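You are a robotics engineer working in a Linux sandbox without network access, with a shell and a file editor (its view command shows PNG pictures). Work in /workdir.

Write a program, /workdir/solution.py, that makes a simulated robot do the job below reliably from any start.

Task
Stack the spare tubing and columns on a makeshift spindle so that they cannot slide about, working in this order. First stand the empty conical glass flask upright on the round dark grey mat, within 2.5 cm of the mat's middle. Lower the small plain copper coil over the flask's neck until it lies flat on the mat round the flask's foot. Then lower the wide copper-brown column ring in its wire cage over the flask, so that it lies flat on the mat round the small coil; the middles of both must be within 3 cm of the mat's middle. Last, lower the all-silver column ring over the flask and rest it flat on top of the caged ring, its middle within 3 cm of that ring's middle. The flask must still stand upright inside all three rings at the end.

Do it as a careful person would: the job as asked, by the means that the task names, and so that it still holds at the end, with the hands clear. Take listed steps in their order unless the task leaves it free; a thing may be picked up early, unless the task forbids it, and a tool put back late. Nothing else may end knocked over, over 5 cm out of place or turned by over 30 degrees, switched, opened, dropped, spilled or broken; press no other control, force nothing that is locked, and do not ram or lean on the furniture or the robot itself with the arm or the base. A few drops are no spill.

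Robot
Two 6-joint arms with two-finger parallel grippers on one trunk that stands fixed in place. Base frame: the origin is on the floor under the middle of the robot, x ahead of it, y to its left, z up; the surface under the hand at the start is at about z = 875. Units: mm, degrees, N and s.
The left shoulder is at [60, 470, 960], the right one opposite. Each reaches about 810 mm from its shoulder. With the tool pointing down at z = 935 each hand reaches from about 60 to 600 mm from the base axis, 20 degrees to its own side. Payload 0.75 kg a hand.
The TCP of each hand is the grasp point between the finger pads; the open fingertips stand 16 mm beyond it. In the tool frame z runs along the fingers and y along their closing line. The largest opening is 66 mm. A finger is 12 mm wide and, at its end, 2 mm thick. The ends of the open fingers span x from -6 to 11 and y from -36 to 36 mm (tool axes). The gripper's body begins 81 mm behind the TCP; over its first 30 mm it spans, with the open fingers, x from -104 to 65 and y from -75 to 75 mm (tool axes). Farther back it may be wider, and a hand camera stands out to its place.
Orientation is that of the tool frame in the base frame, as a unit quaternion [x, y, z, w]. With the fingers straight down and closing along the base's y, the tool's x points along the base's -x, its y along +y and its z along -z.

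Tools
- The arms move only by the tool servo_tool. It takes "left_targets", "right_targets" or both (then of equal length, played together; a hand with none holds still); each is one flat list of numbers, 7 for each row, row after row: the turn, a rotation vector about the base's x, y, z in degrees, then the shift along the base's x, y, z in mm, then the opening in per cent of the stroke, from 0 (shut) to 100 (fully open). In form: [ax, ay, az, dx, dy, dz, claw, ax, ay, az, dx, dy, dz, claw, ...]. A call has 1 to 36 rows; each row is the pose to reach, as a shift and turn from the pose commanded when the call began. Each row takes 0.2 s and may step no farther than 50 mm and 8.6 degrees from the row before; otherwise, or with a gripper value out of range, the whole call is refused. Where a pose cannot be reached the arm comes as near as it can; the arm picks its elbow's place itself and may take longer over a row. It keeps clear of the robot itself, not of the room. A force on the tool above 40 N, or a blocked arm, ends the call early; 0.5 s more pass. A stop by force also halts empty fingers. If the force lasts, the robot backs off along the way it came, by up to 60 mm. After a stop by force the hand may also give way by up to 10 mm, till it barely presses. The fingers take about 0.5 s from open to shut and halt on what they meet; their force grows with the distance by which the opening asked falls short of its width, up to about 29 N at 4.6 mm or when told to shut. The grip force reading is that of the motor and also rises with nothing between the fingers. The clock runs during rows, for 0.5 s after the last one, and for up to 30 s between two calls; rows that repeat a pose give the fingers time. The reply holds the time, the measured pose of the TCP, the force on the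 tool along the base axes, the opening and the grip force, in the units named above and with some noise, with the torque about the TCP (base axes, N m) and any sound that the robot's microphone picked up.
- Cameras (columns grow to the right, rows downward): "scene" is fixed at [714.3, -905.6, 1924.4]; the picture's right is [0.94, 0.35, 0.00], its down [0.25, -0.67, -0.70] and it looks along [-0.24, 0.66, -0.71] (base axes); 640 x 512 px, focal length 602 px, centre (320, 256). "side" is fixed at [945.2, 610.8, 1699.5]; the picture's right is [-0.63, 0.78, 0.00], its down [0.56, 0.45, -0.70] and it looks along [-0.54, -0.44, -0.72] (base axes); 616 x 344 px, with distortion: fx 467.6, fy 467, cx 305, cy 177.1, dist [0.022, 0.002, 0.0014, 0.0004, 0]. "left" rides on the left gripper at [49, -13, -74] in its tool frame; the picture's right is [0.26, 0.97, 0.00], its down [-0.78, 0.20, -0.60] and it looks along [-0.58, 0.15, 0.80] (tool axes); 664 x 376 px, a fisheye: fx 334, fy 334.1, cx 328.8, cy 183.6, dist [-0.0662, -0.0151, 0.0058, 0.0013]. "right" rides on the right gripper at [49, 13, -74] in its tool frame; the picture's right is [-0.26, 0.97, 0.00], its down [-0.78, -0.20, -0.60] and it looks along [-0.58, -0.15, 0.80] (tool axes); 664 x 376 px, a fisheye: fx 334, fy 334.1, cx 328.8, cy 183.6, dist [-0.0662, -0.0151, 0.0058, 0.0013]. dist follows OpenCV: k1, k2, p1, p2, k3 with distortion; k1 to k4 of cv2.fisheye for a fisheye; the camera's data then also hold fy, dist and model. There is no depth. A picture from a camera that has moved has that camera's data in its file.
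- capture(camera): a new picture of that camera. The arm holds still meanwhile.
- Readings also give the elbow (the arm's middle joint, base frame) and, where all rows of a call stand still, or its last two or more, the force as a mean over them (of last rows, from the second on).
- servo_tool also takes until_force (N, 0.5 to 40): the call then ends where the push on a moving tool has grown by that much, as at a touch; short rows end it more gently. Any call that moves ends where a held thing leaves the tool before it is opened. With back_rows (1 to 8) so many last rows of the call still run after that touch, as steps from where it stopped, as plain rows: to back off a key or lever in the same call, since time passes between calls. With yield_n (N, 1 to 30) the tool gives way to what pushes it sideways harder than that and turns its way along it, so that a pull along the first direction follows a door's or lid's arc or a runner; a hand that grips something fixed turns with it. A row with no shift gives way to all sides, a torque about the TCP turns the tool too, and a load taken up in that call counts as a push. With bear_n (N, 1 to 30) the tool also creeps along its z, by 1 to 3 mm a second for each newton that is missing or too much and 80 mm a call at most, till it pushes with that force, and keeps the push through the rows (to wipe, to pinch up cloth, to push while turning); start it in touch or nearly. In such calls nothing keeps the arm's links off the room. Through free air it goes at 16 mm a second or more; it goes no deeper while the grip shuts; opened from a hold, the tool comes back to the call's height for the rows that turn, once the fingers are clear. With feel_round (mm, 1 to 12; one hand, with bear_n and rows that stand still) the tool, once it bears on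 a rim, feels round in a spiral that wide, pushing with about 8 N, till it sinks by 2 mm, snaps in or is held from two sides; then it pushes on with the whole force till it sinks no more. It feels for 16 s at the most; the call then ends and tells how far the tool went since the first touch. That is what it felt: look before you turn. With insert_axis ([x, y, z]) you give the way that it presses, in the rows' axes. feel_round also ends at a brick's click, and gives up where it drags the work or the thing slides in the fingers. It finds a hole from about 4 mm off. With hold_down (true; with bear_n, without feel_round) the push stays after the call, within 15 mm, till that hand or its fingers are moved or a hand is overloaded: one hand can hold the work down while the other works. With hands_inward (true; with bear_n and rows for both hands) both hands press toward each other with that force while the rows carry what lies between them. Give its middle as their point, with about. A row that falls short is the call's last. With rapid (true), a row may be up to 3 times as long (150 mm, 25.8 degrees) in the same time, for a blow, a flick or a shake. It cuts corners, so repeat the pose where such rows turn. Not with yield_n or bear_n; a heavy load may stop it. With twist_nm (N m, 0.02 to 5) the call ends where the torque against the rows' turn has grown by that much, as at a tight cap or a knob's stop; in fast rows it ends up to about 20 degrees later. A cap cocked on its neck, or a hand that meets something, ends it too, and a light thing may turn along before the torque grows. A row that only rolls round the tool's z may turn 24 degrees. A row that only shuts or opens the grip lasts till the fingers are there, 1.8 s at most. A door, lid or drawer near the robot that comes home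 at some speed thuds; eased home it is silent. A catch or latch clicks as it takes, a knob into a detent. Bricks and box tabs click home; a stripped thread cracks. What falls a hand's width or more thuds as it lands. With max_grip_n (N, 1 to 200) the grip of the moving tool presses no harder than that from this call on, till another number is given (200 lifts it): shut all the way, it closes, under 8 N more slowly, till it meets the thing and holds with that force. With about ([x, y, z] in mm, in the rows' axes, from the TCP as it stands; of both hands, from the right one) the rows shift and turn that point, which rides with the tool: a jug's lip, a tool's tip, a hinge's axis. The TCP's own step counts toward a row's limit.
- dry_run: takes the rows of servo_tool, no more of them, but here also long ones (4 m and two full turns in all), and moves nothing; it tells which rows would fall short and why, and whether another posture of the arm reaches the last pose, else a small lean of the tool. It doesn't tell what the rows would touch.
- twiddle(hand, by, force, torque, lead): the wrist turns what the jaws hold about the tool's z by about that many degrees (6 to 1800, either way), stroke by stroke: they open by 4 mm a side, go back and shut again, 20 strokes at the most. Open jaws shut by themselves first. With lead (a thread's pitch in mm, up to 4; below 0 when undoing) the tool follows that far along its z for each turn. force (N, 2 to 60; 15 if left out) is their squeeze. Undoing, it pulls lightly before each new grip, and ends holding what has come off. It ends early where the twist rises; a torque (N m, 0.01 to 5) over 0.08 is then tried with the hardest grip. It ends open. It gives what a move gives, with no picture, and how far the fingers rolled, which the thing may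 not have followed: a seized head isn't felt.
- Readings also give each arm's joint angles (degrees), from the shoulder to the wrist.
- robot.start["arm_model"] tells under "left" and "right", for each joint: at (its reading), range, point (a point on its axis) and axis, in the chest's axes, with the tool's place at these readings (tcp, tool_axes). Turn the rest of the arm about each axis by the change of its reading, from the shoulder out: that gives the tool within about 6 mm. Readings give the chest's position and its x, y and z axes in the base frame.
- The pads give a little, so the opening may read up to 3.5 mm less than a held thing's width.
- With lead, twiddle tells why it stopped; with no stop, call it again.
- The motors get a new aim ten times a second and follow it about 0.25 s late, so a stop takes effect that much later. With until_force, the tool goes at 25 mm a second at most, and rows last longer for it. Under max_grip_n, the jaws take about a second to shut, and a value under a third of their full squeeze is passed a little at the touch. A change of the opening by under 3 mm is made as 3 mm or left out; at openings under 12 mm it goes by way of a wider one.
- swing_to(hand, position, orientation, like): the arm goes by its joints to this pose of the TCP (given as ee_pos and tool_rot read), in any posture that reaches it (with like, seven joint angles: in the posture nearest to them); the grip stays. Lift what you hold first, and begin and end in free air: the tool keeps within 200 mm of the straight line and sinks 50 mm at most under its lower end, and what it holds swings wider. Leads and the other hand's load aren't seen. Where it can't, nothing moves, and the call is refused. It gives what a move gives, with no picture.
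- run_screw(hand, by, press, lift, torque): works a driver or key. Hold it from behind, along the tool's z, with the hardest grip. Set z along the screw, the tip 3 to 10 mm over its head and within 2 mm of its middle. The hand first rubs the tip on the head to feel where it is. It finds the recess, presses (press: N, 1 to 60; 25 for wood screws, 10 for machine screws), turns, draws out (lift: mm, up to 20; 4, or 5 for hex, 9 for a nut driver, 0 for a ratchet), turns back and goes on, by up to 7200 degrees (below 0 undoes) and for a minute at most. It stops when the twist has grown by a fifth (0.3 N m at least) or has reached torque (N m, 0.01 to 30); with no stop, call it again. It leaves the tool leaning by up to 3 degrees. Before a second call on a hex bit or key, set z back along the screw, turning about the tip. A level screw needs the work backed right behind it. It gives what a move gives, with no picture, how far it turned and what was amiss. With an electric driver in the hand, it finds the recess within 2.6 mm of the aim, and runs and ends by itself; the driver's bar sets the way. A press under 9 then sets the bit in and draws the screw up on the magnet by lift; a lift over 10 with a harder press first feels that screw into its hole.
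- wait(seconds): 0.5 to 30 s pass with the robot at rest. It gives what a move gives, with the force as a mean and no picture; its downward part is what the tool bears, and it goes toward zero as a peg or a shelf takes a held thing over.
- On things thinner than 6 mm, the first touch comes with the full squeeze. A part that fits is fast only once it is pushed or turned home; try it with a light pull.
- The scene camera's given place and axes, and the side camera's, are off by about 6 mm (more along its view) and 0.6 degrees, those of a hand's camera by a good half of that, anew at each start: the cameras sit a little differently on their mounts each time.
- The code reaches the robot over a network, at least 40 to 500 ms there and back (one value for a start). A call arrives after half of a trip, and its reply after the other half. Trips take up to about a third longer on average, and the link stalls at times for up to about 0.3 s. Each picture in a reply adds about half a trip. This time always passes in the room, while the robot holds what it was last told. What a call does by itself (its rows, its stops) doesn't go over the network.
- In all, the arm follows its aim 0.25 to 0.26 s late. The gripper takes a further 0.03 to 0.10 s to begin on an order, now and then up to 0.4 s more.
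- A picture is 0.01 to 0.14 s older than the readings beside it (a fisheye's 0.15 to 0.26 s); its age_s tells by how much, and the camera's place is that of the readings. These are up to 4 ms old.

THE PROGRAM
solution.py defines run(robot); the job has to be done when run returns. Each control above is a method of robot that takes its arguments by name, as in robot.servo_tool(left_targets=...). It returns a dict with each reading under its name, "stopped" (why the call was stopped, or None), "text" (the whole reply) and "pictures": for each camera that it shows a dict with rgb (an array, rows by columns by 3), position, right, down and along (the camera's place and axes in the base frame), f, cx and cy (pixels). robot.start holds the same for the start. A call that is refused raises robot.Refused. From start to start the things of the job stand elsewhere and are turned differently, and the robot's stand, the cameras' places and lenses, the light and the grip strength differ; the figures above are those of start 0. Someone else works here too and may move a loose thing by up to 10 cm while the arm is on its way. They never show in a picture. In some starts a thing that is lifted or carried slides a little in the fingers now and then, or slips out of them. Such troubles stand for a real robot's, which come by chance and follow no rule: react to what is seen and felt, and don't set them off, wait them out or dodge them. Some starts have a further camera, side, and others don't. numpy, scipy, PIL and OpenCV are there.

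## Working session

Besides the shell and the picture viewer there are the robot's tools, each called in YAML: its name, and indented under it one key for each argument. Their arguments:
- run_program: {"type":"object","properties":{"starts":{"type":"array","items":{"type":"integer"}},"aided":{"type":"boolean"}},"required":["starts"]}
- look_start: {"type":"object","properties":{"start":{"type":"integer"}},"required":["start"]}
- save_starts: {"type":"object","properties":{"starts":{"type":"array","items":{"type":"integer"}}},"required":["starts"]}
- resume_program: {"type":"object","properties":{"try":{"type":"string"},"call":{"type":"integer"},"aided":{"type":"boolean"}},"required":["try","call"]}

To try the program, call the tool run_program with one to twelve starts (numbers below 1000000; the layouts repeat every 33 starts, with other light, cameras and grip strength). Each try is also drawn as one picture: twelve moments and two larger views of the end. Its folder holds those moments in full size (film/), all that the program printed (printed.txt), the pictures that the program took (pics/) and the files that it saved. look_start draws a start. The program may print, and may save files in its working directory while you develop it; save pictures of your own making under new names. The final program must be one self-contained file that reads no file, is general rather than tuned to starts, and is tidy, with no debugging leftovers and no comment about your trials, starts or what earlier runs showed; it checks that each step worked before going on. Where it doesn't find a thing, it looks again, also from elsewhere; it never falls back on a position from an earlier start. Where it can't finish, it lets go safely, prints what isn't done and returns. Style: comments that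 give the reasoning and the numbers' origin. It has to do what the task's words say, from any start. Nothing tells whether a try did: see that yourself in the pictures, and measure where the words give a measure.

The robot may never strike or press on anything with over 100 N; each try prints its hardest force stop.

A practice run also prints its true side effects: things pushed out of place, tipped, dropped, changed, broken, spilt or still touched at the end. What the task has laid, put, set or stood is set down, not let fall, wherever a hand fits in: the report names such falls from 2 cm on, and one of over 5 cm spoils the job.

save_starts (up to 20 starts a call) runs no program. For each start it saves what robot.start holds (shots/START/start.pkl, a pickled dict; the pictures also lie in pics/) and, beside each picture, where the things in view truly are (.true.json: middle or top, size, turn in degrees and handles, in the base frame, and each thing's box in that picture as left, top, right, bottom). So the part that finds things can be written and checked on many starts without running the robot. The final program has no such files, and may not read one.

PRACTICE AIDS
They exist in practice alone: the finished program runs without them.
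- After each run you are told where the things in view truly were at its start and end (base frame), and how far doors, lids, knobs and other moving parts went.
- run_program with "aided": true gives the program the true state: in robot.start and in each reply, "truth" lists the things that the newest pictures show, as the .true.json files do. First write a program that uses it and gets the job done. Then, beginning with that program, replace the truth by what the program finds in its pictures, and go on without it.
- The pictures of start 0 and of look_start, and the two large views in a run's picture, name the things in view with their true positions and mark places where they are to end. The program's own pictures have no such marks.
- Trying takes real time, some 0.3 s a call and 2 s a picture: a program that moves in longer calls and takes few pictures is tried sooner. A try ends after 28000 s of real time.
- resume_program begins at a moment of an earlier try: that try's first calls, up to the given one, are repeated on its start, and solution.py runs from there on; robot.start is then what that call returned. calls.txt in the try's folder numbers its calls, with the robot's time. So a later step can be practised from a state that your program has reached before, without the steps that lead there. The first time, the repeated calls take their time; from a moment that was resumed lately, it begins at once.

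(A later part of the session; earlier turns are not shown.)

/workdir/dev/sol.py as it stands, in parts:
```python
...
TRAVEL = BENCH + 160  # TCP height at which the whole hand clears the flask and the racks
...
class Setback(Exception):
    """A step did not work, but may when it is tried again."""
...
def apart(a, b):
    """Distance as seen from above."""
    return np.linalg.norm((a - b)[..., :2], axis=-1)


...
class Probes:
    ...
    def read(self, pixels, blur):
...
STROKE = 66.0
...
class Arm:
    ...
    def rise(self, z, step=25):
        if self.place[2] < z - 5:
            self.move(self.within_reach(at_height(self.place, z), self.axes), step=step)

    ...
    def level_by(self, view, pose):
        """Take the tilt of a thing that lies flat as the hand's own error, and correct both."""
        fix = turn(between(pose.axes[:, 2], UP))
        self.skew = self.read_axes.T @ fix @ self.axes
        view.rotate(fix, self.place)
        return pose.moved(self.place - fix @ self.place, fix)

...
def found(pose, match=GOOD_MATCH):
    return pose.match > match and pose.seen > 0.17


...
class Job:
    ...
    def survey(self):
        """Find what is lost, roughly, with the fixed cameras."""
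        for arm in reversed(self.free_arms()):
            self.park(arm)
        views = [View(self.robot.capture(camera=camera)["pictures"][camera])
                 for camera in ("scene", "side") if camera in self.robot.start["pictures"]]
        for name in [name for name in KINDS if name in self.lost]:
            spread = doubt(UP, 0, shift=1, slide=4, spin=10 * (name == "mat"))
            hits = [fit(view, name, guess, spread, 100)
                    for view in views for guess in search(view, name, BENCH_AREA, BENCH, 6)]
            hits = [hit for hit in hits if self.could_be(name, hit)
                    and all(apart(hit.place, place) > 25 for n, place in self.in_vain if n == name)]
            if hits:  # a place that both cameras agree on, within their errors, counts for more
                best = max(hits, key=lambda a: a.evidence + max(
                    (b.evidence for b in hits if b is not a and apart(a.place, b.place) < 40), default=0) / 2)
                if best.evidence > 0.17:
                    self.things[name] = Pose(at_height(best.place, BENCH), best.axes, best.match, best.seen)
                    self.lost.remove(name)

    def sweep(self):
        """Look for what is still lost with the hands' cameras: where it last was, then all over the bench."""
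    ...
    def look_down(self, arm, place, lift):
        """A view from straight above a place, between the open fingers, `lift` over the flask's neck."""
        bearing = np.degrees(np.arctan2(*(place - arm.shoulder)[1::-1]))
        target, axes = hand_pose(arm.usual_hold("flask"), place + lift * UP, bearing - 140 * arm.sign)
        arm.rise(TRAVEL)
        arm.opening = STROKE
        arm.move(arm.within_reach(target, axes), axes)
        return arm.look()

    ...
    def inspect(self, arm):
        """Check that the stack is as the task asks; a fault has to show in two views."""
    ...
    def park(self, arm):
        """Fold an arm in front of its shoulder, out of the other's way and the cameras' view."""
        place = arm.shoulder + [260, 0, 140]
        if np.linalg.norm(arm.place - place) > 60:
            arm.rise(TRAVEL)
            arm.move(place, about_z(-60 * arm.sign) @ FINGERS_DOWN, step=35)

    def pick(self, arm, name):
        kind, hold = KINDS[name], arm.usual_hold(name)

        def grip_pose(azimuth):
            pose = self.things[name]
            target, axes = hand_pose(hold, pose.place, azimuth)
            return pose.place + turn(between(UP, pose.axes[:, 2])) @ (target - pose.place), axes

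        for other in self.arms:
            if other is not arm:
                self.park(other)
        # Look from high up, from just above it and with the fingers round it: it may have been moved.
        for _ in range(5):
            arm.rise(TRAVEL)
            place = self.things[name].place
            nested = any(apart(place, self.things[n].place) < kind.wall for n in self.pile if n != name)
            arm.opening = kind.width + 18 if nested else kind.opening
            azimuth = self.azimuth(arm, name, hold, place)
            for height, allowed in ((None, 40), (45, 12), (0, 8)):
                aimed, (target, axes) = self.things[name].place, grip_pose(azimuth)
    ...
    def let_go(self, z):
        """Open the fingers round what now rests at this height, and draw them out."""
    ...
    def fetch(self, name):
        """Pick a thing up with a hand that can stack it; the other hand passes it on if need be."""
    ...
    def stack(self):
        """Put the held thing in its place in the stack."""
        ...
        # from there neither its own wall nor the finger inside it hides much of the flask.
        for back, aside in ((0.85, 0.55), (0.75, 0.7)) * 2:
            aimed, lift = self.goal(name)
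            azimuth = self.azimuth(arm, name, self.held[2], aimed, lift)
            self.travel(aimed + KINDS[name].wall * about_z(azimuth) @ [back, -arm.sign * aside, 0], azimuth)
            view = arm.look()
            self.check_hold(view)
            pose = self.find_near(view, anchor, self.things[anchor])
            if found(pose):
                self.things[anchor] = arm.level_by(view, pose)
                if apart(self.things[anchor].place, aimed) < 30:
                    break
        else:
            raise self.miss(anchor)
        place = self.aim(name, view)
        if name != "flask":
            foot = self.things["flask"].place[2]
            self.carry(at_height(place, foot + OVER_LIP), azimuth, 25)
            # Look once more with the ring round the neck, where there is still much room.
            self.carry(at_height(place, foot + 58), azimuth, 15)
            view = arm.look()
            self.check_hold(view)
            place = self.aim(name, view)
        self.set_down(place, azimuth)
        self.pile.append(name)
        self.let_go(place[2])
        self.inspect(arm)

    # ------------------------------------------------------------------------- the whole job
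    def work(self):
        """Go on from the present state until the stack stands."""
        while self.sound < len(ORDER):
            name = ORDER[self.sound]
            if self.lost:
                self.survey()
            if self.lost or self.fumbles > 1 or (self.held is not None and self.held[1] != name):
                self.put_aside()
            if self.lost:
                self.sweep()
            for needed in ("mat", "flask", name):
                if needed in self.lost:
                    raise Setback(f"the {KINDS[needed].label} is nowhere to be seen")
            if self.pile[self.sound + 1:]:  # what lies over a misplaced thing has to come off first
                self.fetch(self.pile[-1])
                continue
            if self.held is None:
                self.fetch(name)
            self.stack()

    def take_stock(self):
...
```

```bash
cd /workdir; python - <<'E'
p='/workdir/dev/sol.py';s=open(p).read()
def rep(a,b):
    global s
    assert s.count(a)==1,(s.count(a),a)
    s=s.replace(a,b)
rep('''            if found(pose):
                self.things[anchor] = arm.level_by(view, pose)
                if apart(self.things[anchor].place, aimed) < 30:
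                    break
''','''            if found(pose):
                pose = arm.level_by(view, pose)
                moved = apart(pose.place, aimed) > 35  # the two hands' measurements differ by up to 25
                if moved and anchor == "flask":
                    raise Setback("the flask has been moved from its place on the mat")
                self.things[anchor] = pose
                if not moved:
                    break
''')
rep('''            if self.pile[self.sound + 1:]:  # what lies over a misplaced thing has to come off first
                self.fetch(self.pile[-1])
                continue
            if self.held is None:
                self.fetch(name)
            self.stack()
''','''            if self.pile and self.fumbles > 1:  # what kept the thing from its place may be a fault in the stack
                self.fumbles = 0
                self.inspect(min(self.arms, key=lambda arm: apart(arm.shoulder, self.things["flask"].place)))
            elif self.pile[self.sound + 1:]:  # what lies over a misplaced thing has to come off first
                self.fetch(self.pile[-1])
            elif self.held is None:
                self.fetch(name)
            else:
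                self.stack()
''')
rep('''        self.pile.append(name)
        self.let_go(place[2])
''','''        self.pile.append(name)
        self.fumbles = 0
        self.let_go(place[2])
''')
rep('''        for other in self.arms:
            if other is not arm:
                self.park(other)
        # Look from high up''','''        self.make_way(arm)
        # Look from high up''')
rep('''    def pick(self, arm, name):
''','''    def make_way(self, arm):
        for other in self.arms:
            if other is not arm:
                self.park(other)

    def pick(self, arm, name):
''')
rep('''        arm.rise(TRAVEL)
        arm.opening = STROKE
''','''        self.make_way(arm)
        arm.rise(TRAVEL)
        arm.opening = STROKE
''')
rep('''                            self.lost.remove(name)
            self.park(arm)
''','''                            self.lost.remove(name)
''')
open(p,'w').write(s)
E
grep -n "def work" -A 26 dev/sol.py; cat solution.py
```

```text
1052:    def work(self):
1053-        """Go on from the present state until the stack stands."""
1054-        while self.sound < len(ORDER):
1055-            name = ORDER[self.sound]
1056-            if self.lost:
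1057-                self.survey()
1058-            if self.lost or self.fumbles > 1 or (self.held is not None and self.held[1] != name):
1059-                self.put_aside()
1060-            if self.lost:
1061-                self.sweep()
1062-            for needed in ("mat", "flask", name):
1063-                if needed in self.lost:
1064-                    raise Setback(f"the {KINDS[needed].label} is nowhere to be seen")
1065-            if self.pile and self.fumbles > 1:  # what kept the thing from its place may be a fault in the stack
1066-                self.fumbles = 0
1067-                self.inspect(min(self.arms, key=lambda arm: apart(arm.shoulder, self.things["flask"].place)))
1068-            elif self.pile[self.sound + 1:]:  # what lies over a misplaced thing has to come off first
1069-                self.fetch(self.pile[-1])
1070-            elif self.held is None:
1071-                self.fetch(name)
1072-            else:
1073-                self.stack()
1074-
1075-    def take_stock(self):
1076-        """After a setback: let what has fallen come to rest, and draw an empty hand clear."""
1077-        reply = self.robot.wait(seconds=1)
1078-        for arm in self.arms:
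import sys; sys.path.insert(0,'/workdir/dev')
from wrap import run
```

```bash
cd /workdir; python - <<'E'
p='/workdir/dev/sol.py';s=open(p).read()
def rep(a,b):
    global s
    assert s.count(a)==1,(s.count(a),a)
    s=s.replace(a,b)
rep('''            elif self.held is None:
                self.fetch(name)
            else:
                self.stack()
''','''            else:
                if self.held is None:
                    self.fetch(name)
                self.stack()
''')
open(p,'w').write(s)
E
awk 'length>120' dev/sol.py; python -c "import sys; sys.path.insert(0,'dev'); import sol"
```

```text
(no output)
```

run_program:
  starts: [18,19,24,25,26,27,28,29,30,31,32]
  aided: true

```text
start 18: the program ran to its end; ended at 178 s after 108 calls; force stops 0; side effects: none; picture: runs/013_start18/film.png
truly, at the start (base frame, mm): conical flask middle [498.0, 135.0, 928.0], turned 40.0 degrees; mouse mat middle [366.0, -48.0, 876.0], turned 178.0 degrees; tubing coil middle [362.0, 160.0, 883.0], turned 82.0 degrees; capillary column middle [347.0, 391.0, 892.0], turned 54.0 degrees; packed column middle [405.0, -288.0, 892.0], turned 90.0 degrees; crimp cap middle [580.0, -130.0, 958.0], turned -90.0 degrees; autosampler vial middle [568.0, -25.0, 896.0], turned -90.0 degrees; crimp cap middle [580.0, -170.0, 958.0], turned -90.0 degrees; headspace vial middle [580.0, -130.0, 918.0], turned -90.0 degrees; centrifuge tube middle [594.0, 312.0, 938.0], turned -90.0 degrees; centrifuge tube middle [594.0, 208.0, 938.0], turned -90.0 degrees; autosampler vial middle [568.0, 41.0, 896.0], turned -90.0 degrees; crimp cap middle [580.0, -210.0, 958.0], turned -90.0 degrees; headspace vial middle [580.0, -170.0, 918.0], turned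 -90.0 degrees; autosampler vial middle [568.0, 85.0, 896.0], turned -90.0 degrees; headspace vial middle [580.0, -210.0, 918.0], turned -90.0 degrees
truly, at the end (base frame, mm): conical flask middle [364.0, -54.0, 931.0], turned 6.0 degrees; mouse mat middle [366.0, -51.0, 876.0], turned 178.0 degrees; tubing coil middle [363.0, -50.0, 886.0], turned 50.0 degrees; capillary column middle [361.0, -50.0, 895.0], turned -70.0 degrees; packed column middle [363.0, -49.0, 929.0], turned 129.0 degrees; crimping ram middle [630.0, -410.0, 1028.0], slid to -0.0 (shut 0.0, open 45.0); crimping press lever middle [633.0, -455.0, 1242.0], turned to -0.0 degrees (shut 0.0, open 65.0); vortex mixer speed dial middle [595.0, 508.0, 911.0], turned to 0.0 degrees (shut 0.0, open 240.0); centrifuge tube middle [594.0, 312.0, 938.0], turned -90.0 degrees; marker pen middle [555.0, 610.0, 884.0], turned -86.0 degrees; crimp cap middle [580.0, -210.0, 958.0], turned -90.0 degrees; sample reader scan key middle [593.0, -668.0, 898.0], slid to -0.0 (shut 0.0, open 2.0); centrifuge tube middle [646.0, 312.0, 938.0], turned -90.0 degrees; block heater heat dial middle [564.0, 718.0, 917.0], turned to 0.0 degrees (shut 0.0, open 270.0); vortex mixer cup middle [700.0, 480.0, 973.0], slid to -0.0 (shut 0.0, open 3.0); headspace vial middle [580.0, -210.0, 918.0], turned -90.0 degrees
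truly, parts that move: crimping press lever turns from 0 (shut) to 65 (open) degrees: -0 at the start, -0 to -0 on the way, -0 at the end; sample reader scan key slides from 0 (shut) to 2 (open) mm: -0 at the start, -0 to -0 on the way, -0 at the end; vial upper drawer slides from 0 (shut) to 360 (open) mm: 0 at the start, 0 to 0 on the way, 0 at the end; vortex mixer speed dial turns from 0 (shut) to 240 (open) degrees: 0 at the start, 0 to 0 on the way, 0 at the end; block heater power switch turns from 0 (shut) to 20 (open) degrees: -0 at the start, -0 to -0 on the way, -0 at the end; sample prep upper drawer slides from 0 (shut) to 360 (open) mm: 0 at the start, 0 to 0 on the way, 0 at the end; block heater heat dial turns from 0 (shut) to 270 (open) degrees: 0 at the start, 0 to 0 on the way, 0 at the end; vortex mixer cup slides from 0 (shut) to 3 (open) mm: -0 at the start, -0 to -0 on the way, -0 at the end
The stack stands.

start 19: the program ran to its end; ended at 228 s after 111 calls; force stops 0; side effects: none; picture: runs/013_start19/film.png
truly, at the start (base frame, mm): conical flask middle [456.0, 259.0, 928.0], turned 37.0 degrees; mouse mat middle [397.0, -23.0, 876.0], turned -100.0 degrees; tubing coil middle [323.0, 276.0, 883.0], turned 29.0 degrees; capillary column middle [386.0, 518.0, 892.0], turned 63.0 degrees; packed column middle [328.0, -376.0, 892.0], turned 94.0 degrees; centrifuge tube middle [594.0, 362.0, 938.0], turned -90.0 degrees; crimping ram middle [630.0, -360.0, 1028.0], slid to -0.0 (shut 0.0, open 45.0); sample reader scan key middle [593.0, -618.0, 898.0], slid to -0.0 (shut 0.0, open 2.0); centrifuge tube middle [646.0, 362.0, 938.0], turned -90.0 degrees; vortex mixer speed dial middle [595.0, 558.0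, 911.0], turned to 0.0 degrees (shut 0.0, open 240.0); centrifuge tube middle [594.0, 258.0, 938.0], turned -90.0 degrees; tube rack middle [620.0, 310.0, 905.0], turned -90.0 degrees; crimping press lever middle [633.0, -405.0, 1242.0], turned to -0.0 degrees (shut 0.0, open 65.0); centrifuge tube middle [646.0, 258.0, 938.0], turned -90.0 degrees; vortex mixer cup middle [700.0, 530.0, 973.0], slid to -0.0 (shut 0.0, open 3.0); sample reader middle [665.0, -580.0, 950.0], turned -90.0 degrees
truly, at the end (base frame, mm): conical flask middle [411.0, -28.0, 931.0], turned -34.0 degrees; mouse mat middle [397.0, -24.0, 876.0], turned -100.0 degrees; tubing coil middle [408.0, -28.0, 886.0], turned -57.0 degrees; capillary column middle [407.0, -28.0, 895.0], turned -67.0 degrees; packed column middle [408.0, -26.0, 929.0], turned -150.0 degrees; crimping ram middle [630.0, -360.0, 1028.0], slid to -0.0 (shut 0.0, open 45.0); centrifuge tube middle [594.0, 362.0, 938.0], turned -90.0 degrees; crimping press lever middle [633.0, -405.0, 1242.0], turned to -0.0 degrees (shut 0.0, open 65.0); vortex mixer speed dial middle [595.0, 558.0, 911.0], turned to 0.0 degrees (shut 0.0, open 240.0); sample reader scan key middle [593.0, -618.0, 898.0], slid to -0.0 (shut 0.0, open 2.0); marker pen middle [555.0, 660.0, 884.0], turned -86.0 degrees; centrifuge tube middle [646.0, 362.0, 938.0], turned -90.0 degrees; centrifuge tube middle [594.0, 258.0, 938.0], turned -90.0 degrees; bench cloth middle [377.0, -782.0, 876.0], its own corners [[266.0, -668.0, 876.0], [261.0, -885.0, 877.0], [481.0, -892.0, 876.0], [486.0, -674.0, 877.0]], 100% lying open; sample prep upper drawer middle [440.0, 510.0, 734.0], slid to 0.0 (shut 0.0, open 360.0); tube rack middle [620.0, 310.0, 905.0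], turned -90.0 degrees
truly, parts that move: crimping ram slides from 0 (shut) to 45 (open) mm: -0 at the start, -0 to -0 on the way, -0 at the end; sample reader scan key slides from 0 (shut) to 2 (open) mm: -0 at the start, -0 to -0 on the way, -0 at the end; vortex mixer speed dial turns from 0 (shut) to 240 (open) degrees: 0 at the start, 0 to 0 on the way, 0 at the end; crimping press lever turns from 0 (shut) to 65 (open) degrees: -0 at the start, -0 to -0 on the way, -0 at the end; vortex mixer cup slides from 0 (shut) to 3 (open) mm: -0 at the start, -0 to -0 on the way, -0 at the end; sample prep upper drawer slides from 0 (shut) to 360 (open) mm: 0 at the start, 0 to 0 on the way, 0 at the end; block heater power switch turns from 0 (shut) to 20 (open) degrees: -0 at the start, -0 to -0 on the way, -0 at the end; sample prep lower drawer slides from 0 (shut) to 360 (open) mm: 0 at the start, 0 to 0 on the way, 0 at the end
The stack stands.

start 24: the program ran to its end; ended at 265 s after 150 calls; force stops 0; side effects: none; picture: runs/013_start24/film.png
truly, at the start (base frame, mm): conical flask middle [463.0, 147.0, 928.0], turned -84.0 degrees; mouse mat middle [411.0, -183.0, 876.0], turned -86.0 degrees; tubing coil middle [318.0, 94.0, 883.0], turned 34.0 degrees; capillary column middle [398.0, 372.0, 892.0], turned 78.0 degrees; packed column middle [391.0, -415.0, 892.0], turned -169.0 degrees; centrifuge tube middle [594.0, 158.0, 938.0], turned -90.0 degrees; centrifuge tube middle [594.0, 262.0, 938.0], turned -90.0 degrees; autosampler vial middle [568.0, 35.0, 896.0], turned -90.0 degrees; crimp cap middle [580.0, -180.0, 958.0], turned -90.0 degrees; autosampler vial middle [568.0, -75.0, 896.0], turned -90.0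 degrees; autosampler vial middle [568.0, -9.0, 896.0], turned -90.0 degrees; tube rack middle [620.0, 210.0, 905.0], turned -90.0 degrees; centrifuge tube middle [646.0, 158.0, 938.0], turned -90.0 degrees; crimp cap middle [580.0, -220.0, 958.0], turned -90.0 degrees; headspace vial middle [580.0, -180.0, 918.0], turned -90.0 degrees; autosampler vial middle [612.0, 35.0, 896.0], turned -90.0 degrees
truly, at the end (base frame, mm): conical flask middle [414.0, -185.0, 931.0], turned -129.0 degrees; mouse mat middle [410.0, -180.0, 876.0], turned -86.0 degrees; tubing coil middle [415.0, -191.0, 886.0], turned 30.0 degrees; capillary column middle [414.0, -188.0, 895.0], turned -55.0 degrees; packed column middle [417.0, -190.0, 929.0], turned -133.0 degrees; crimping ram middle [630.0, -460.0, 1028.0], slid to -0.0 (shut 0.0, open 45.0); marker pen middle [555.0, 560.0, 884.0], turned -86.0 degrees; crimping press lever middle [633.0, -505.0, 1242.0], turned to -0.0 degrees (shut 0.0, open 65.0); vortex mixer speed dial middle [595.0, 458.0, 911.0], turned to 0.0 degrees (shut 0.0, open 240.0); block heater power switch middle [574.0, 620.0, 919.0], turned to -0.0 degrees (shut 0.0, open 20.0); crimp cap middle [580.0, -260.0, 958.0], turned -90.0 degrees; block heater heat dial middle [564.0, 668.0, 917.0], turned to 0.0 degrees (shut 0.0, open 270.0); headspace vial middle [580.0, -260.0, 918.0], turned -90.0 degrees; centrifuge tube middle [594.0, 262.0, 938.0], turned -90.0 degrees; crimp cap middle [580.0, -220.0, 958.0], turned -90.0 degrees; vial upper drawer middle [440.0, -365.0, 734.0], slid to 0.0 (shut 0.0, open 360.0)
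truly, parts that move: crimping ram slides from 0 (shut) to 45 (open) mm: -0 at the start, -0 to -0 on the way, -0 at the end; crimping press lever turns from 0 (shut) to 65 (open) degrees: -0 at the start, -0 to -0 on the way, -0 at the end; vortex mixer speed dial turns from 0 (shut) to 240 (open) degrees: 0 at the start, 0 to 0 on the way, 0 at the end; sample prep upper drawer slides from 0 (shut) to 360 (open) mm: 0 at the start, 0 to 0 on the way, 0 at the end; vial upper drawer slides from 0 (shut) to 360 (open) mm: 0 at the start, 0 to 0 on the way, 0 at the end; vortex mixer cup slides from 0 (shut) to 3 (open) mm: -0 at the start, -0 to -0 on the way, -0 at the end; block heater power switch turns from 0 (shut) to 20 (open) degrees: -0 at the start, -0 to -0 on the way, -0 at the end; block heater heat dial turns from 0 (shut) to 270 (open) degrees: 0 at the start, 0 to 0 on the way, 0 at the end
The stack stands.

start 25: the program ran to its end; ended at 228 s after 124 calls; force stops 0; side effects: none; picture: runs/013_start25/film.png
truly, at the start (base frame, mm): conical flask middle [490.0, 160.0, 928.0], turned -90.0 degrees; mouse mat middle [390.0, 0.0, 876.0], turned -90.0 degrees; tubing coil middle [385.0, 173.0, 883.0], turned 90.0 degrees; capillary column middle [450.0, 463.0, 892.0], turned -89.0 degrees; packed column middle [392.0, -295.0, 892.0], turned 70.0 degrees; crimp cap middle [580.0, -80.0, 958.0], turned -90.0 degrees; autosampler vial middle [568.0, 25.0, 896.0], turned -90.0 degrees; crimp cap middle [580.0, -120.0, 958.0], turned -90.0 degrees; headspace vial middle [580.0, -80.0, 918.0], turned -90.0 degrees; autosampler vial middle [568.0, 91.0, 896.0], turned -90.0 degrees; crimp cap middle [580.0, -160.0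, 958.0], turned -90.0 degrees; headspace vial middle [580.0, -120.0, 918.0], turned -90.0 degrees; autosampler vial middle [568.0, 135.0, 896.0], turned -90.0 degrees; headspace vial middle [580.0, -160.0, 918.0], turned -90.0 degrees; vial rack middle [590.0, 80.0, 885.0], turned -90.0 degrees; autosampler vial middle [612.0, 25.0, 896.0], turned -90.0 degrees
truly, at the end (base frame, mm): conical flask middle [390.0, 2.0, 931.0], turned -124.0 degrees; mouse mat middle [390.0, 0.0, 876.0], turned -90.0 degrees; tubing coil middle [390.0, 6.0, 886.0], turned 54.0 degrees; capillary column middle [388.0, 8.0, 895.0], turned 160.0 degrees; packed column middle [386.0, 3.0, 929.0], turned 151.0 degrees; crimping ram middle [630.0, -360.0, 1028.0], slid to -0.0 (shut 0.0, open 45.0); centrifuge tube middle [594.0, 362.0, 938.0], turned -90.0 degrees; crimping press lever middle [633.0, -405.0, 1242.0], turned to -0.0 degrees (shut 0.0, open 65.0); vortex mixer speed dial middle [595.0, 558.0, 911.0], turned to 0.0 degrees (shut 0.0, open 240.0); sample reader scan key middle [593.0, -618.0, 898.0], slid to -0.0 (shut 0.0, open 2.0); marker pen middle [555.0, 660.0, 884.0], turned -86.0 degrees; centrifuge tube middle [646.0, 362.0, 938.0], turned -90.0 degrees; centrifuge tube middle [594.0, 258.0, 938.0], turned -90.0 degrees; bench cloth middle [377.0, -782.0, 876.0], its own corners [[266.0, -668.0, 876.0], [261.0, -885.0, 877.0], [481.0, -892.0, 876.0], [486.0, -674.0, 877.0]], 100% lying open; tube rack middle [620.0, 310.0, 905.0], turned -90.0 degrees; vortex mixer cup middle [700.0, 530.0, 973.0], slid to -0.0 (shut 0.0, open 3.0)
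truly, parts that move: crimping ram slides from 0 (shut) to 45 (open) mm: -0 at the start, -0 to -0 on the way, -0 at the end; crimping press lever turns from 0 (shut) to 65 (open) degrees: -0 at the start, -0 to -0 on the way, -0 at the end; vortex mixer speed dial turns from 0 (shut) to 240 (open) degrees: 0 at the start, 0 to 0 on the way, 0 at the end; sample prep upper drawer slides from 0 (shut) to 360 (open) mm: 0 at the start, 0 to 0 on the way, 0 at the end; vortex mixer cup slides from 0 (shut) to 3 (open) mm: -0 at the start, -0 to -0 on the way, -0 at the end; block heater power switch turns from 0 (shut) to 20 (open) degrees: -0 at the start, -0 to -0 on the way, -0 at the end; sample prep lower drawer slides from 0 (shut) to 360 (open) mm: 0 at the start, 0 to 0 on the way, 0 at the end; sample reader scan key slides from 0 (shut) to 2 (open) mm: -0 at the start, -0 to -0 on the way, -0 at the end
Setback: the left arm was stopped: stopped in row 4 (left hand): the held thing left the tool; the commanded pose is now the measured one
The stack stands.

start 26: the program ran to its end; ended at 172 s after 107 calls; force stops 0; side effects: none; picture: runs/013_start26/film.png
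truly, at the start (base frame, mm): conical flask middle [540.0, 160.0, 928.0], turned -90.0 degrees; mouse mat middle [459.0, -19.0, 876.0], turned 80.0 degrees; tubing coil middle [427.0, 208.0, 883.0], turned -86.0 degrees; capillary column middle [427.0, 429.0, 892.0], turned -44.0 degrees; packed column middle [495.0, -243.0, 892.0], turned 81.0 degrees; crimp cap middle [630.0, -80.0, 958.0], turned -90.0 degrees; crimp cap middle [630.0, -120.0, 958.0], turned -90.0 degrees; centrifuge tube middle [644.0, 258.0, 938.0], turned -90.0 degrees; headspace vial middle [630.0, -80.0, 918.0], turned -90.0 degrees; crimp cap middle [630.0, -160.0, 958.0], turned -90.0 degrees; autosampler vial middle [618.0, 25.0, 896.0], turned -90.0 degrees; centrifuge tube middle [644.0, 362.0, 938.0], turned -90.0 degrees; headspace vial middle [630.0, -120.0, 918.0], turned -90.0 degrees; headspace vial middle [630.0, -160.0, 918.0], turned -90.0 degrees; autosampler vial middle [618.0, 91.0, 896.0], turned -90.0 degrees; autosampler vial middle [618.0, 135.0, 896.0], turned -90.0 degrees
truly, at the end (base frame, mm): conical flask middle [457.0, -23.0, 931.0], turned -106.0 degrees; mouse mat middle [459.0, -19.0, 876.0], turned 80.0 degrees; tubing coil middle [454.0, -16.0, 886.0], turned -83.0 degrees; capillary column middle [452.0, -16.0, 895.0], turned -175.0 degrees; packed column middle [457.0, -13.0, 929.0], turned 152.0 degrees; crimping ram middle [680.0, -360.0, 1028.0], slid to -0.0 (shut 0.0, open 45.0); centrifuge tube middle [644.0, 362.0, 938.0], turned -90.0 degrees; crimping press lever middle [683.0, -405.0, 1242.0], turned to -0.0 degrees (shut 0.0, open 65.0); vortex mixer speed dial middle [645.0, 558.0, 911.0], turned to 0.0 degrees (shut 0.0, open 240.0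); bench cloth middle [427.0, -782.0, 876.0], its own corners [[316.0, -668.0, 876.0], [311.0, -885.0, 877.0], [531.0, -892.0, 876.0], [536.0, -674.0, 877.0]], 100% lying open; marker pen middle [605.0, 660.0, 884.0], turned -86.0 degrees; sample reader scan key middle [643.0, -618.0, 898.0], slid to -0.0 (shut 0.0, open 2.0); centrifuge tube middle [644.0, 258.0, 938.0], turned -90.0 degrees; centrifuge tube middle [696.0, 362.0, 938.0], turned -90.0 degrees; tube rack middle [670.0, 310.0, 905.0], turned -90.0 degrees
truly, parts that move: crimping ram slides from 0 (shut) to 45 (open) mm: -0 at the start, -0 to -0 on the way, -0 at the end; crimping press lever turns from 0 (shut) to 65 (open) degrees: -0 at the start, -0 to -0 on the way, -0 at the end; sample reader scan key slides from 0 (shut) to 2 (open) mm: -0 at the start, -0 to -0 on the way, -0 at the end; vortex mixer speed dial turns from 0 (shut) to 240 (open) degrees: 0 at the start, 0 to 0 on the way, 0 at the end; sample prep upper drawer slides from 0 (shut) to 360 (open) mm: 0 at the start, 0 to 0 on the way, 0 at the end; sample prep lower drawer slides from 0 (shut) to 360 (open) mm: 0 at the start, 0 to 0 on the way, 0 at the end; vial upper drawer slides from 0 (shut) to 360 (open) mm: 0 at the start, 0 to 0 on the way, 0 at the end; block heater power switch turns from 0 (shut) to 20 (open) degrees: -0 at the start, -0 to -0 on the way, -0 at the end
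The stack stands.

start 27: the program ran to its end; ended at 300 s after 165 calls; force stops 1, the hardest at 40 N; side effects: none; picture: runs/013_start27/film.png
truly, at the start (base frame, mm): conical flask middle [470.0, 139.0, 928.0], turned -109.0 degrees; mouse mat middle [375.0, -143.0, 876.0], turned 151.0 degrees; tubing coil middle [322.0, 195.0, 883.0], turned -173.0 degrees; capillary column middle [377.0, 393.0, 892.0], turned -167.0 degrees; packed column middle [412.0, -462.0, 892.0], turned -24.0 degrees; centrifuge tube middle [594.0, 158.0, 938.0], turned -90.0 degrees; centrifuge tube middle [594.0, 262.0, 938.0], turned -90.0 degrees; autosampler vial middle [568.0, -75.0, 896.0], turned -90.0 degrees; autosampler vial middle [568.0, 35.0, 896.0], turned -90.0 degrees; autosampler vial middle [568.0, -9.0, 896.0], turned -90.0 degrees; crimp cap middle [580.0, -180.0, 958.0], turned -90.0 degrees; tube rack middle [620.0, 210.0, 905.0], turned -90.0 degrees; centrifuge tube middle [646.0, 158.0, 938.0], turned -90.0 degrees; headspace vial middle [580.0, -180.0, 918.0], turned -90.0 degrees; crimp cap middle [580.0, -220.0, 958.0], turned -90.0 degrees; vial rack middle [590.0, -20.0, 885.0], turned -90.0 degrees
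truly, at the end (base frame, mm): conical flask middle [375.0, -142.0, 931.0], turned -120.0 degrees; mouse mat middle [376.0, -141.0, 876.0], turned 151.0 degrees; tubing coil middle [373.0, -144.0, 886.0], turned 152.0 degrees; capillary column middle [373.0, -145.0, 895.0], turned 139.0 degrees; packed column middle [374.0, -145.0, 929.0], turned 29.0 degrees; crimping ram middle [630.0, -460.0, 1028.0], slid to -0.0 (shut 0.0, open 45.0); marker pen middle [555.0, 560.0, 884.0], turned -86.0 degrees; vortex mixer speed dial middle [595.0, 458.0, 911.0], turned to 0.0 degrees (shut 0.0, open 240.0); crimping press lever middle [633.0, -505.0, 1242.0], turned to -0.0 degrees (shut 0.0, open 65.0); block heater power switch middle [574.0, 620.0, 919.0], turned to -0.0 degrees (shut 0.0, open 20.0); crimp cap middle [580.0, -260.0, 958.0], turned -90.0 degrees; block heater heat dial middle [564.0, 668.0, 917.0], turned to 0.0 degrees (shut 0.0, open 270.0); headspace vial middle [580.0, -260.0, 918.0], turned -90.0 degrees; centrifuge tube middle [594.0, 262.0, 938.0], turned -90.0 degrees; crimp cap middle [580.0, -220.0, 958.0], turned -90.0 degrees; vial upper drawer middle [440.0, -365.0, 734.0], slid to 0.0 (shut 0.0, open 360.0)
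truly, parts that move: crimping ram slides from 0 (shut) to 45 (open) mm: -0 at the start, -0 to -0 on the way, -0 at the end; crimping press lever turns from 0 (shut) to 65 (open) degrees: -0 at the start, -0 to -0 on the way, -0 at the end; vortex mixer speed dial turns from 0 (shut) to 240 (open) degrees: 0 at the start, 0 to 0 on the way, 0 at the end; block heater power switch turns from 0 (shut) to 20 (open) degrees: -0 at the start, -0 to -0 on the way, -0 at the end; block heater heat dial turns from 0 (shut) to 270 (open) degrees: 0 at the start, 0 to 0 on the way, 0 at the end; sample prep upper drawer slides from 0 (shut) to 360 (open) mm: 0 at the start, 0 to 0 on the way, 0 at the end; vial upper drawer slides from 0 (shut) to 360 (open) mm: 0 at the start, 0 to 0 on the way, 0 at the end; vortex mixer cup slides from 0 (shut) to 3 (open) mm: -0 at the start, -0 to -0 on the way, -0 at the end
Setback: the left arm was stopped: stopped in row 1 (left hand): the force on the tool passed its limit at 40 N (the readings are from after the stop); the commanded pose is now the measured one
The stack stands.

start 28: the program ran to its end; ended at 231 s after 109 calls; force stops 0; side effects: none; picture: runs/013_start28/film.png
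truly, at the start (base frame, mm): conical flask middle [455.0, 144.0, 928.0], turned -87.0 degrees; mouse mat middle [390.0, 0.0, 876.0], turned -90.0 degrees; tubing coil middle [309.0, 171.0, 883.0], turned 107.0 degrees; capillary column middle [382.0, 383.0, 892.0], turned -174.0 degrees; packed column middle [387.0, -342.0, 892.0], turned 102.0 degrees; crimp cap middle [580.0, -80.0, 958.0], turned -90.0 degrees; crimp cap middle [580.0, -120.0, 958.0], turned -90.0 degrees; headspace vial middle [580.0, -80.0, 918.0], turned -90.0 degrees; crimp cap middle [580.0, -160.0, 958.0], turned -90.0 degrees; autosampler vial middle [568.0, 25.0, 896.0], turned -90.0 degrees; headspace vial middle [580.0, -120.0, 918.0], turned -90.0 degrees; headspace vial middle [580.0, -160.0, 918.0], turned -90.0 degrees; autosampler vial middle [568.0, 91.0, 896.0], turned -90.0 degrees; autosampler vial middle [612.0, 25.0, 896.0], turned -90.0 degrees; vial rack middle [590.0, 80.0, 885.0], turned -90.0 degrees; autosampler vial middle [568.0, 135.0, 896.0], turned -90.0 degrees
truly, at the end (base frame, mm): conical flask middle [390.0, 1.0, 931.0], turned -118.0 degrees; mouse mat middle [390.0, 0.0, 876.0], turned -90.0 degrees; tubing coil middle [387.0, 4.0, 886.0], turned 53.0 degrees; capillary column middle [388.0, 4.0, 895.0], turned 85.0 degrees; packed column middle [389.0, 5.0, 929.0], turned -168.0 degrees; centrifuge tube middle [594.0, 362.0, 938.0], turned -90.0 degrees; crimping ram middle [630.0, -360.0, 1028.0], slid to -0.0 (shut 0.0, open 45.0); crimping press lever middle [633.0, -405.0, 1242.0], turned to -0.0 degrees (shut 0.0, open 65.0); vortex mixer speed dial middle [595.0, 558.0, 911.0], turned to 0.0 degrees (shut 0.0, open 240.0); sample reader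 scan key middle [593.0, -618.0, 898.0], slid to -0.0 (shut 0.0, open 2.0); marker pen middle [555.0, 660.0, 884.0], turned -86.0 degrees; centrifuge tube middle [646.0, 362.0, 938.0], turned -90.0 degrees; centrifuge tube middle [594.0, 258.0, 938.0], turned -90.0 degrees; bench cloth middle [377.0, -782.0, 876.0], its own corners [[266.0, -668.0, 876.0], [261.0, -885.0, 877.0], [481.0, -892.0, 876.0], [486.0, -674.0, 877.0]], 100% lying open; tube rack middle [620.0, 310.0, 905.0], turned -90.0 degrees; block heater power switch middle [574.0, 720.0, 919.0], turned to -0.0 degrees (shut 0.0, open 20.0)
truly, parts that move: crimping press lever turns from 0 (shut) to 65 (open) degrees: -0 at the start, -0 to -0 on the way, -0 at the end; sample reader scan key slides from 0 (shut) to 2 (open) mm: -0 at the start, -0 to -0 on the way, -0 at the end; vortex mixer speed dial turns from 0 (shut) to 240 (open) degrees: 0 at the start, 0 to 0 on the way, 0 at the end; sample prep upper drawer slides from 0 (shut) to 360 (open) mm: 0 at the start, 0 to 0 on the way, 0 at the end; block heater power switch turns from 0 (shut) to 20 (open) degrees: -0 at the start, -0 to -0 on the way, -0 at the end; crimping ram slides from 0 (shut) to 45 (open) mm: -0 at the start, -0 to -0 on the way, -0 at the end; sample prep lower drawer slides from 0 (shut) to 360 (open) mm: 0 at the start, 0 to 0 on the way, 0 at the end; vial upper drawer slides from 0 (shut) to 360 (open) mm: 0 at the start, 0 to 0 on the way, 0 at the end
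The stack stands.

start 29: the program ran to its end; ended at 239 s after 147 calls; force stops 0; side effects: none; picture: runs/013_start29/film.png
truly, at the start (base frame, mm): conical flask middle [555.0, 81.0, 928.0], turned -104.0 degrees; mouse mat middle [443.0, -152.0, 876.0], turned -175.0 degrees; tubing coil middle [380.0, 88.0, 883.0], turned -33.0 degrees; capillary column middle [432.0, 277.0, 892.0], turned -167.0 degrees; packed column middle [401.0, -380.0, 892.0], turned -178.0 degrees; centrifuge tube middle [644.0, 158.0, 938.0], turned -90.0 degrees; centrifuge tube middle [644.0, 262.0, 938.0], turned -90.0 degrees; autosampler vial middle [618.0, 35.0, 896.0], turned -90.0 degrees; autosampler vial middle [618.0, -9.0, 896.0], turned -90.0 degrees; tube rack middle [670.0, 210.0, 905.0], turned -90.0 degrees; crimp cap middle [630.0, -180.0, 958.0], turned -90.0 degrees; centrifuge tube middle [696.0, 158.0, 938.0], turned -90.0 degrees; autosampler vial middle [662.0, 35.0, 896.0], turned -90.0 degrees; crimp cap middle [630.0, -220.0, 958.0], turned -90.0 degrees; autosampler vial middle [618.0, -75.0, 896.0], turned -90.0 degrees; vial rack middle [640.0, -20.0, 885.0], turned -90.0 degrees
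truly, at the end (base frame, mm): conical flask middle [443.0, -149.0, 931.0], turned -127.0 degrees; mouse mat middle [443.0, -152.0, 876.0], turned -175.0 degrees; tubing coil middle [434.0, -144.0, 886.0], turned -54.0 degrees; capillary column middle [434.0, -143.0, 895.0], turned 144.0 degrees; packed column middle [431.0, -139.0, 929.0], turned -126.0 degrees; crimping ram middle [680.0, -460.0, 1028.0], slid to -0.0 (shut 0.0, open 45.0); marker pen middle [605.0, 560.0, 884.0], turned -86.0 degrees; vortex mixer speed dial middle [645.0, 458.0, 911.0], turned to 0.0 degrees (shut 0.0, open 240.0); crimping press lever middle [683.0, -505.0, 1242.0], turned to -0.0 degrees (shut 0.0, open 65.0); block heater power switch middle [624.0, 620.0, 919.0], turned to -0.0 degrees (shut 0.0, open 20.0); block heater heat dial middle [614.0, 668.0, 917.0], turned to 0.0 degrees (shut 0.0, open 270.0); crimp cap middle [630.0, -260.0, 958.0], turned -90.0 degrees; centrifuge tube middle [644.0, 262.0, 938.0], turned -90.0 degrees; headspace vial middle [630.0, -260.0, 918.0], turned -90.0 degrees; vial upper drawer middle [490.0, -365.0, 734.0], slid to 0.0 (shut 0.0, open 360.0); crimp cap middle [630.0, -220.0, 958.0], turned -90.0 degrees
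truly, parts that move: crimping ram slides from 0 (shut) to 45 (open) mm: -0 at the start, -0 to -0 on the way, -0 at the end; vortex mixer speed dial turns from 0 (shut) to 240 (open) degrees: 0 at the start, 0 to 0 on the way, 0 at the end; block heater power switch turns from 0 (shut) to 20 (open) degrees: -0 at the start, -0 to -0 on the way, -0 at the end; block heater heat dial turns from 0 (shut) to 270 (open) degrees: 0 at the start, 0 to 0 on the way, 0 at the end; sample prep upper drawer slides from 0 (shut) to 360 (open) mm: 0 at the start, 0 to 0 on the way, 0 at the end; vial upper drawer slides from 0 (shut) to 360 (open) mm: 0 at the start, 0 to 0 on the way, 0 at the end; vortex mixer cup slides from 0 (shut) to 3 (open) mm: -0 at the start, -0 to -0 on the way, -0 at the end; vial lower drawer slides from 0 (shut) to 360 (open) mm: 0 at the start, 0 to 0 on the way, 0 at the end
The stack stands.

start 30: the program ran to its end; ended at 183 s after 110 calls; force stops 0; side effects: none; picture: runs/013_start30/film.png
truly, at the start (base frame, mm): conical flask middle [474.0, 158.0, 928.0], turned 16.0 degrees; mouse mat middle [328.0, -8.0, 876.0], turned 1.0 degrees; tubing coil middle [337.0, 185.0, 883.0], turned 173.0 degrees; capillary column middle [434.0, 448.0, 892.0], turned 24.0 degrees; packed column middle [407.0, -254.0, 892.0], turned -145.0 degrees; centrifuge tube middle [594.0, 258.0, 938.0], turned -90.0 degrees; centrifuge tube middle [594.0, 362.0, 938.0], turned -90.0 degrees; centrifuge tube middle [646.0, 258.0, 938.0], turned -90.0 degrees; crimp cap middle [580.0, -80.0, 958.0], turned -90.0 degrees; tube rack middle [620.0, 310.0, 905.0], turned -90.0 degrees; centrifuge tube middle [646.0, 362.0, 938.0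], turned -90.0 degrees; autosampler vial middle [568.0, 135.0, 896.0], turned -90.0 degrees; autosampler vial middle [568.0, 25.0, 896.0], turned -90.0 degrees; crimp cap middle [580.0, -120.0, 958.0], turned -90.0 degrees; headspace vial middle [580.0, -80.0, 918.0], turned -90.0 degrees; autosampler vial middle [568.0, 91.0, 896.0], turned -90.0 degrees
truly, at the end (base frame, mm): conical flask middle [323.0, -14.0, 931.0], turned -17.0 degrees; mouse mat middle [328.0, -8.0, 876.0], turned 1.0 degrees; tubing coil middle [320.0, -11.0, 886.0], turned 138.0 degrees; capillary column middle [319.0, -11.0, 895.0], turned -68.0 degrees; packed column middle [316.0, -8.0, 929.0], turned -97.0 degrees; centrifuge tube middle [594.0, 362.0, 938.0], turned -90.0 degrees; crimping ram middle [630.0, -360.0, 1028.0], slid to -0.0 (shut 0.0, open 45.0); vortex mixer speed dial middle [595.0, 558.0, 911.0], turned to 0.0 degrees (shut 0.0, open 240.0); sample reader scan key middle [593.0, -618.0, 898.0], slid to -0.0 (shut 0.0, open 2.0); marker pen middle [555.0, 660.0, 884.0], turned -86.0 degrees; centrifuge tube middle [646.0, 362.0, 938.0], turned -90.0 degrees; bench cloth middle [377.0, -782.0, 876.0], its own corners [[266.0, -668.0, 876.0], [261.0, -885.0, 877.0], [481.0, -892.0, 876.0], [486.0, -674.0, 877.0]], 100% lying open; centrifuge tube middle [594.0, 258.0, 938.0], turned -90.0 degrees; tube rack middle [620.0, 310.0, 905.0], turned -90.0 degrees; block heater power switch middle [574.0, 720.0, 919.0], turned to -0.0 degrees (shut 0.0, open 20.0); vortex mixer cup middle [700.0, 530.0, 973.0], slid to -0.0 (shut 0.0, open 3.0)
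truly, parts that move: vortex mixer speed dial turns from 0 (shut) to 240 (open) degrees: 0 at the start, 0 to 0 on the way, 0 at the end; sample prep upper drawer slides from 0 (shut) to 360 (open) mm: 0 at the start, 0 to 0 on the way, 0 at the end; block heater power switch turns from 0 (shut) to 20 (open) degrees: -0 at the start, -0 to -0 on the way, -0 at the end; vortex mixer cup slides from 0 (shut) to 3 (open) mm: -0 at the start, -0 to -0 on the way, -0 at the end; crimping ram slides from 0 (shut) to 45 (open) mm: -0 at the start, -0 to -0 on the way, -0 at the end; sample prep lower drawer slides from 0 (shut) to 360 (open) mm: 0 at the start, 0 to 0 on the way, 0 at the end; sample reader scan key slides from 0 (shut) to 2 (open) mm: -0 at the start, -0 to -0 on the way, -0 at the end; vial upper drawer slides from 0 (shut) to 360 (open) mm: 0 at the start, 0 to 0 on the way, 0 at the end
The stack stands.

start 31: the program ran to its end; ended at 231 s after 125 calls; force stops 0; side effects: none; picture: runs/013_start31/film.png
truly, at the start (base frame, mm): conical flask middle [513.0, 117.0, 928.0], turned 82.0 degrees; mouse mat middle [379.0, -118.0, 876.0], turned -104.0 degrees; tubing coil middle [372.0, 84.0, 883.0], turned -73.0 degrees; capillary column middle [389.0, 405.0, 892.0], turned 173.0 degrees; packed column middle [332.0, -418.0, 892.0], turned -77.0 degrees; autosampler vial middle [568.0, -75.0, 896.0], turned -90.0 degrees; autosampler vial middle [568.0, -9.0, 896.0], turned -90.0 degrees; crimp cap middle [580.0, -180.0, 958.0], turned -90.0 degrees; autosampler vial middle [568.0, 35.0, 896.0], turned -90.0 degrees; headspace vial middle [580.0, -180.0, 918.0], turned -90.0 degrees; crimp cap middle [580.0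, -220.0, 958.0], turned -90.0 degrees; vial rack middle [590.0, -20.0, 885.0], turned -90.0 degrees; centrifuge tube middle [594.0, 158.0, 938.0], turned -90.0 degrees; centrifuge tube middle [594.0, 262.0, 938.0], turned -90.0 degrees; headspace vial middle [580.0, -220.0, 918.0], turned -90.0 degrees; autosampler vial middle [612.0, -75.0, 896.0], turned -90.0 degrees
truly, at the end (base frame, mm): conical flask middle [384.0, -124.0, 931.0], turned 52.0 degrees; mouse mat middle [380.0, -121.0, 876.0], turned -105.0 degrees; tubing coil middle [383.0, -130.0, 886.0], turned -74.0 degrees; capillary column middle [381.0, -126.0, 895.0], turned 33.0 degrees; packed column middle [384.0, -127.0, 929.0], turned -18.0 degrees; crimping ram middle [630.0, -460.0, 1028.0], slid to -0.0 (shut 0.0, open 45.0); marker pen middle [555.0, 560.0, 884.0], turned -86.0 degrees; vortex mixer speed dial middle [595.0, 458.0, 911.0], turned to 0.0 degrees (shut 0.0, open 240.0); crimping press lever middle [633.0, -505.0, 1242.0], turned to -0.0 degrees (shut 0.0, open 65.0); block heater power switch middle [574.0, 620.0, 919.0], turned to -0.0 degrees (shut 0.0, open 20.0); crimp cap middle [580.0, -260.0, 958.0], turned -90.0 degrees; block heater heat dial middle [564.0, 668.0, 917.0], turned to 0.0 degrees (shut 0.0, open 270.0); centrifuge tube middle [594.0, 262.0, 938.0], turned -90.0 degrees; headspace vial middle [580.0, -260.0, 918.0], turned -90.0 degrees; crimp cap middle [580.0, -220.0, 958.0], turned -90.0 degrees; sample prep upper drawer middle [440.0, 410.0, 734.0], slid to 0.0 (shut 0.0, open 360.0)
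truly, parts that move: crimping ram slides from 0 (shut) to 45 (open) mm: -0 at the start, -0 to -0 on the way, -0 at the end; crimping press lever turns from 0 (shut) to 65 (open) degrees: -0 at the start, -0 to -0 on the way, -0 at the end; vial upper drawer slides from 0 (shut) to 360 (open) mm: 0 at the start, 0 to 0 on the way, 0 at the end; vortex mixer speed dial turns from 0 (shut) to 240 (open) degrees: 0 at the start, 0 to 0 on the way, 0 at the end; block heater power switch turns from 0 (shut) to 20 (open) degrees: -0 at the start, -0 to -0 on the way, -0 at the end; block heater heat dial turns from 0 (shut) to 270 (open) degrees: 0 at the start, 0 to 0 on the way, 0 at the end; sample prep upper drawer slides from 0 (shut) to 360 (open) mm: 0 at the start, 0 to 0 on the way, 0 at the end; vial lower drawer slides from 0 (shut) to 360 (open) mm: 0 at the start, 0 to 0 on the way, 0 at the end
The stack stands.

start 32: the program ran to its end; ended at 191 s after 107 calls; force stops 0; side effects: none; picture: runs/013_start32/film.png
truly, at the start (base frame, mm): conical flask middle [505.0, 221.0, 928.0], turned 150.0 degrees; mouse mat middle [406.0, -14.0, 876.0], turned 3.0 degrees; tubing coil middle [345.0, 180.0, 883.0], turned -34.0 degrees; capillary column middle [438.0, 432.0, 892.0], turned 25.0 degrees; packed column middle [407.0, -348.0, 892.0], turned -143.0 degrees; crimp cap middle [580.0, -80.0, 958.0], turned -90.0 degrees; autosampler vial middle [568.0, 25.0, 896.0], turned -90.0 degrees; crimp cap middle [580.0, -120.0, 958.0], turned -90.0 degrees; headspace vial middle [580.0, -80.0, 918.0], turned -90.0 degrees; autosampler vial middle [568.0, 91.0, 896.0], turned -90.0 degrees; crimp cap middle [580.0, -160.0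, 958.0], turned -90.0 degrees; headspace vial middle [580.0, -120.0, 918.0], turned -90.0 degrees; autosampler vial middle [568.0, 135.0, 896.0], turned -90.0 degrees; headspace vial middle [580.0, -160.0, 918.0], turned -90.0 degrees; vial rack middle [590.0, 80.0, 885.0], turned -90.0 degrees; centrifuge tube middle [594.0, 258.0, 938.0], turned -90.0 degrees
truly, at the end (base frame, mm): conical flask middle [404.0, -16.0, 931.0], turned 101.0 degrees; mouse mat middle [406.0, -12.0, 876.0], turned 3.0 degrees; tubing coil middle [402.0, -16.0, 886.0], turned -74.0 degrees; capillary column middle [400.0, -16.0, 895.0], turned -66.0 degrees; packed column middle [402.0, -13.0, 929.0], turned -60.0 degrees; crimping ram middle [630.0, -360.0, 1028.0], slid to -0.0 (shut 0.0, open 45.0); centrifuge tube middle [594.0, 362.0, 938.0], turned -90.0 degrees; crimping press lever middle [633.0, -405.0, 1242.0], turned to -0.0 degrees (shut 0.0, open 65.0); vortex mixer speed dial middle [595.0, 558.0, 911.0], turned to 0.0 degrees (shut 0.0, open 240.0); sample reader scan key middle [593.0, -618.0, 898.0], slid to -0.0 (shut 0.0, open 2.0); marker pen middle [555.0, 660.0, 884.0], turned -86.0 degrees; centrifuge tube middle [646.0, 362.0, 938.0], turned -90.0 degrees; centrifuge tube middle [594.0, 258.0, 938.0], turned -90.0 degrees; bench cloth middle [377.0, -782.0, 876.0], its own corners [[266.0, -668.0, 876.0], [261.0, -885.0, 877.0], [481.0, -892.0, 876.0], [486.0, -674.0, 877.0]], 100% lying open; tube rack middle [620.0, 310.0, 905.0], turned -90.0 degrees; vortex mixer cup middle [700.0, 530.0, 973.0], slid to -0.0 (shut 0.0, open 3.0)
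truly, parts that move: crimping ram slides from 0 (shut) to 45 (open) mm: -0 at the start, -0 to -0 on the way, -0 at the end; crimping press lever turns from 0 (shut) to 65 (open) degrees: -0 at the start, -0 to -0 on the way, -0 at the end; sample reader scan key slides from 0 (shut) to 2 (open) mm: -0 at the start, -0 to -0 on the way, -0 at the end; vortex mixer speed dial turns from 0 (shut) to 240 (open) degrees: 0 at the start, 0 to 0 on the way, 0 at the end; sample prep upper drawer slides from 0 (shut) to 360 (open) mm: 0 at the start, 0 to 0 on the way, 0 at the end; vortex mixer cup slides from 0 (shut) to 3 (open) mm: -0 at the start, -0 to -0 on the way, -0 at the end; sample prep lower drawer slides from 0 (shut) to 360 (open) mm: 0 at the start, 0 to 0 on the way, 0 at the end; vial upper drawer slides from 0 (shut) to 360 (open) mm: 0 at the start, 0 to 0 on the way, 0 at the end
The stack stands.
```

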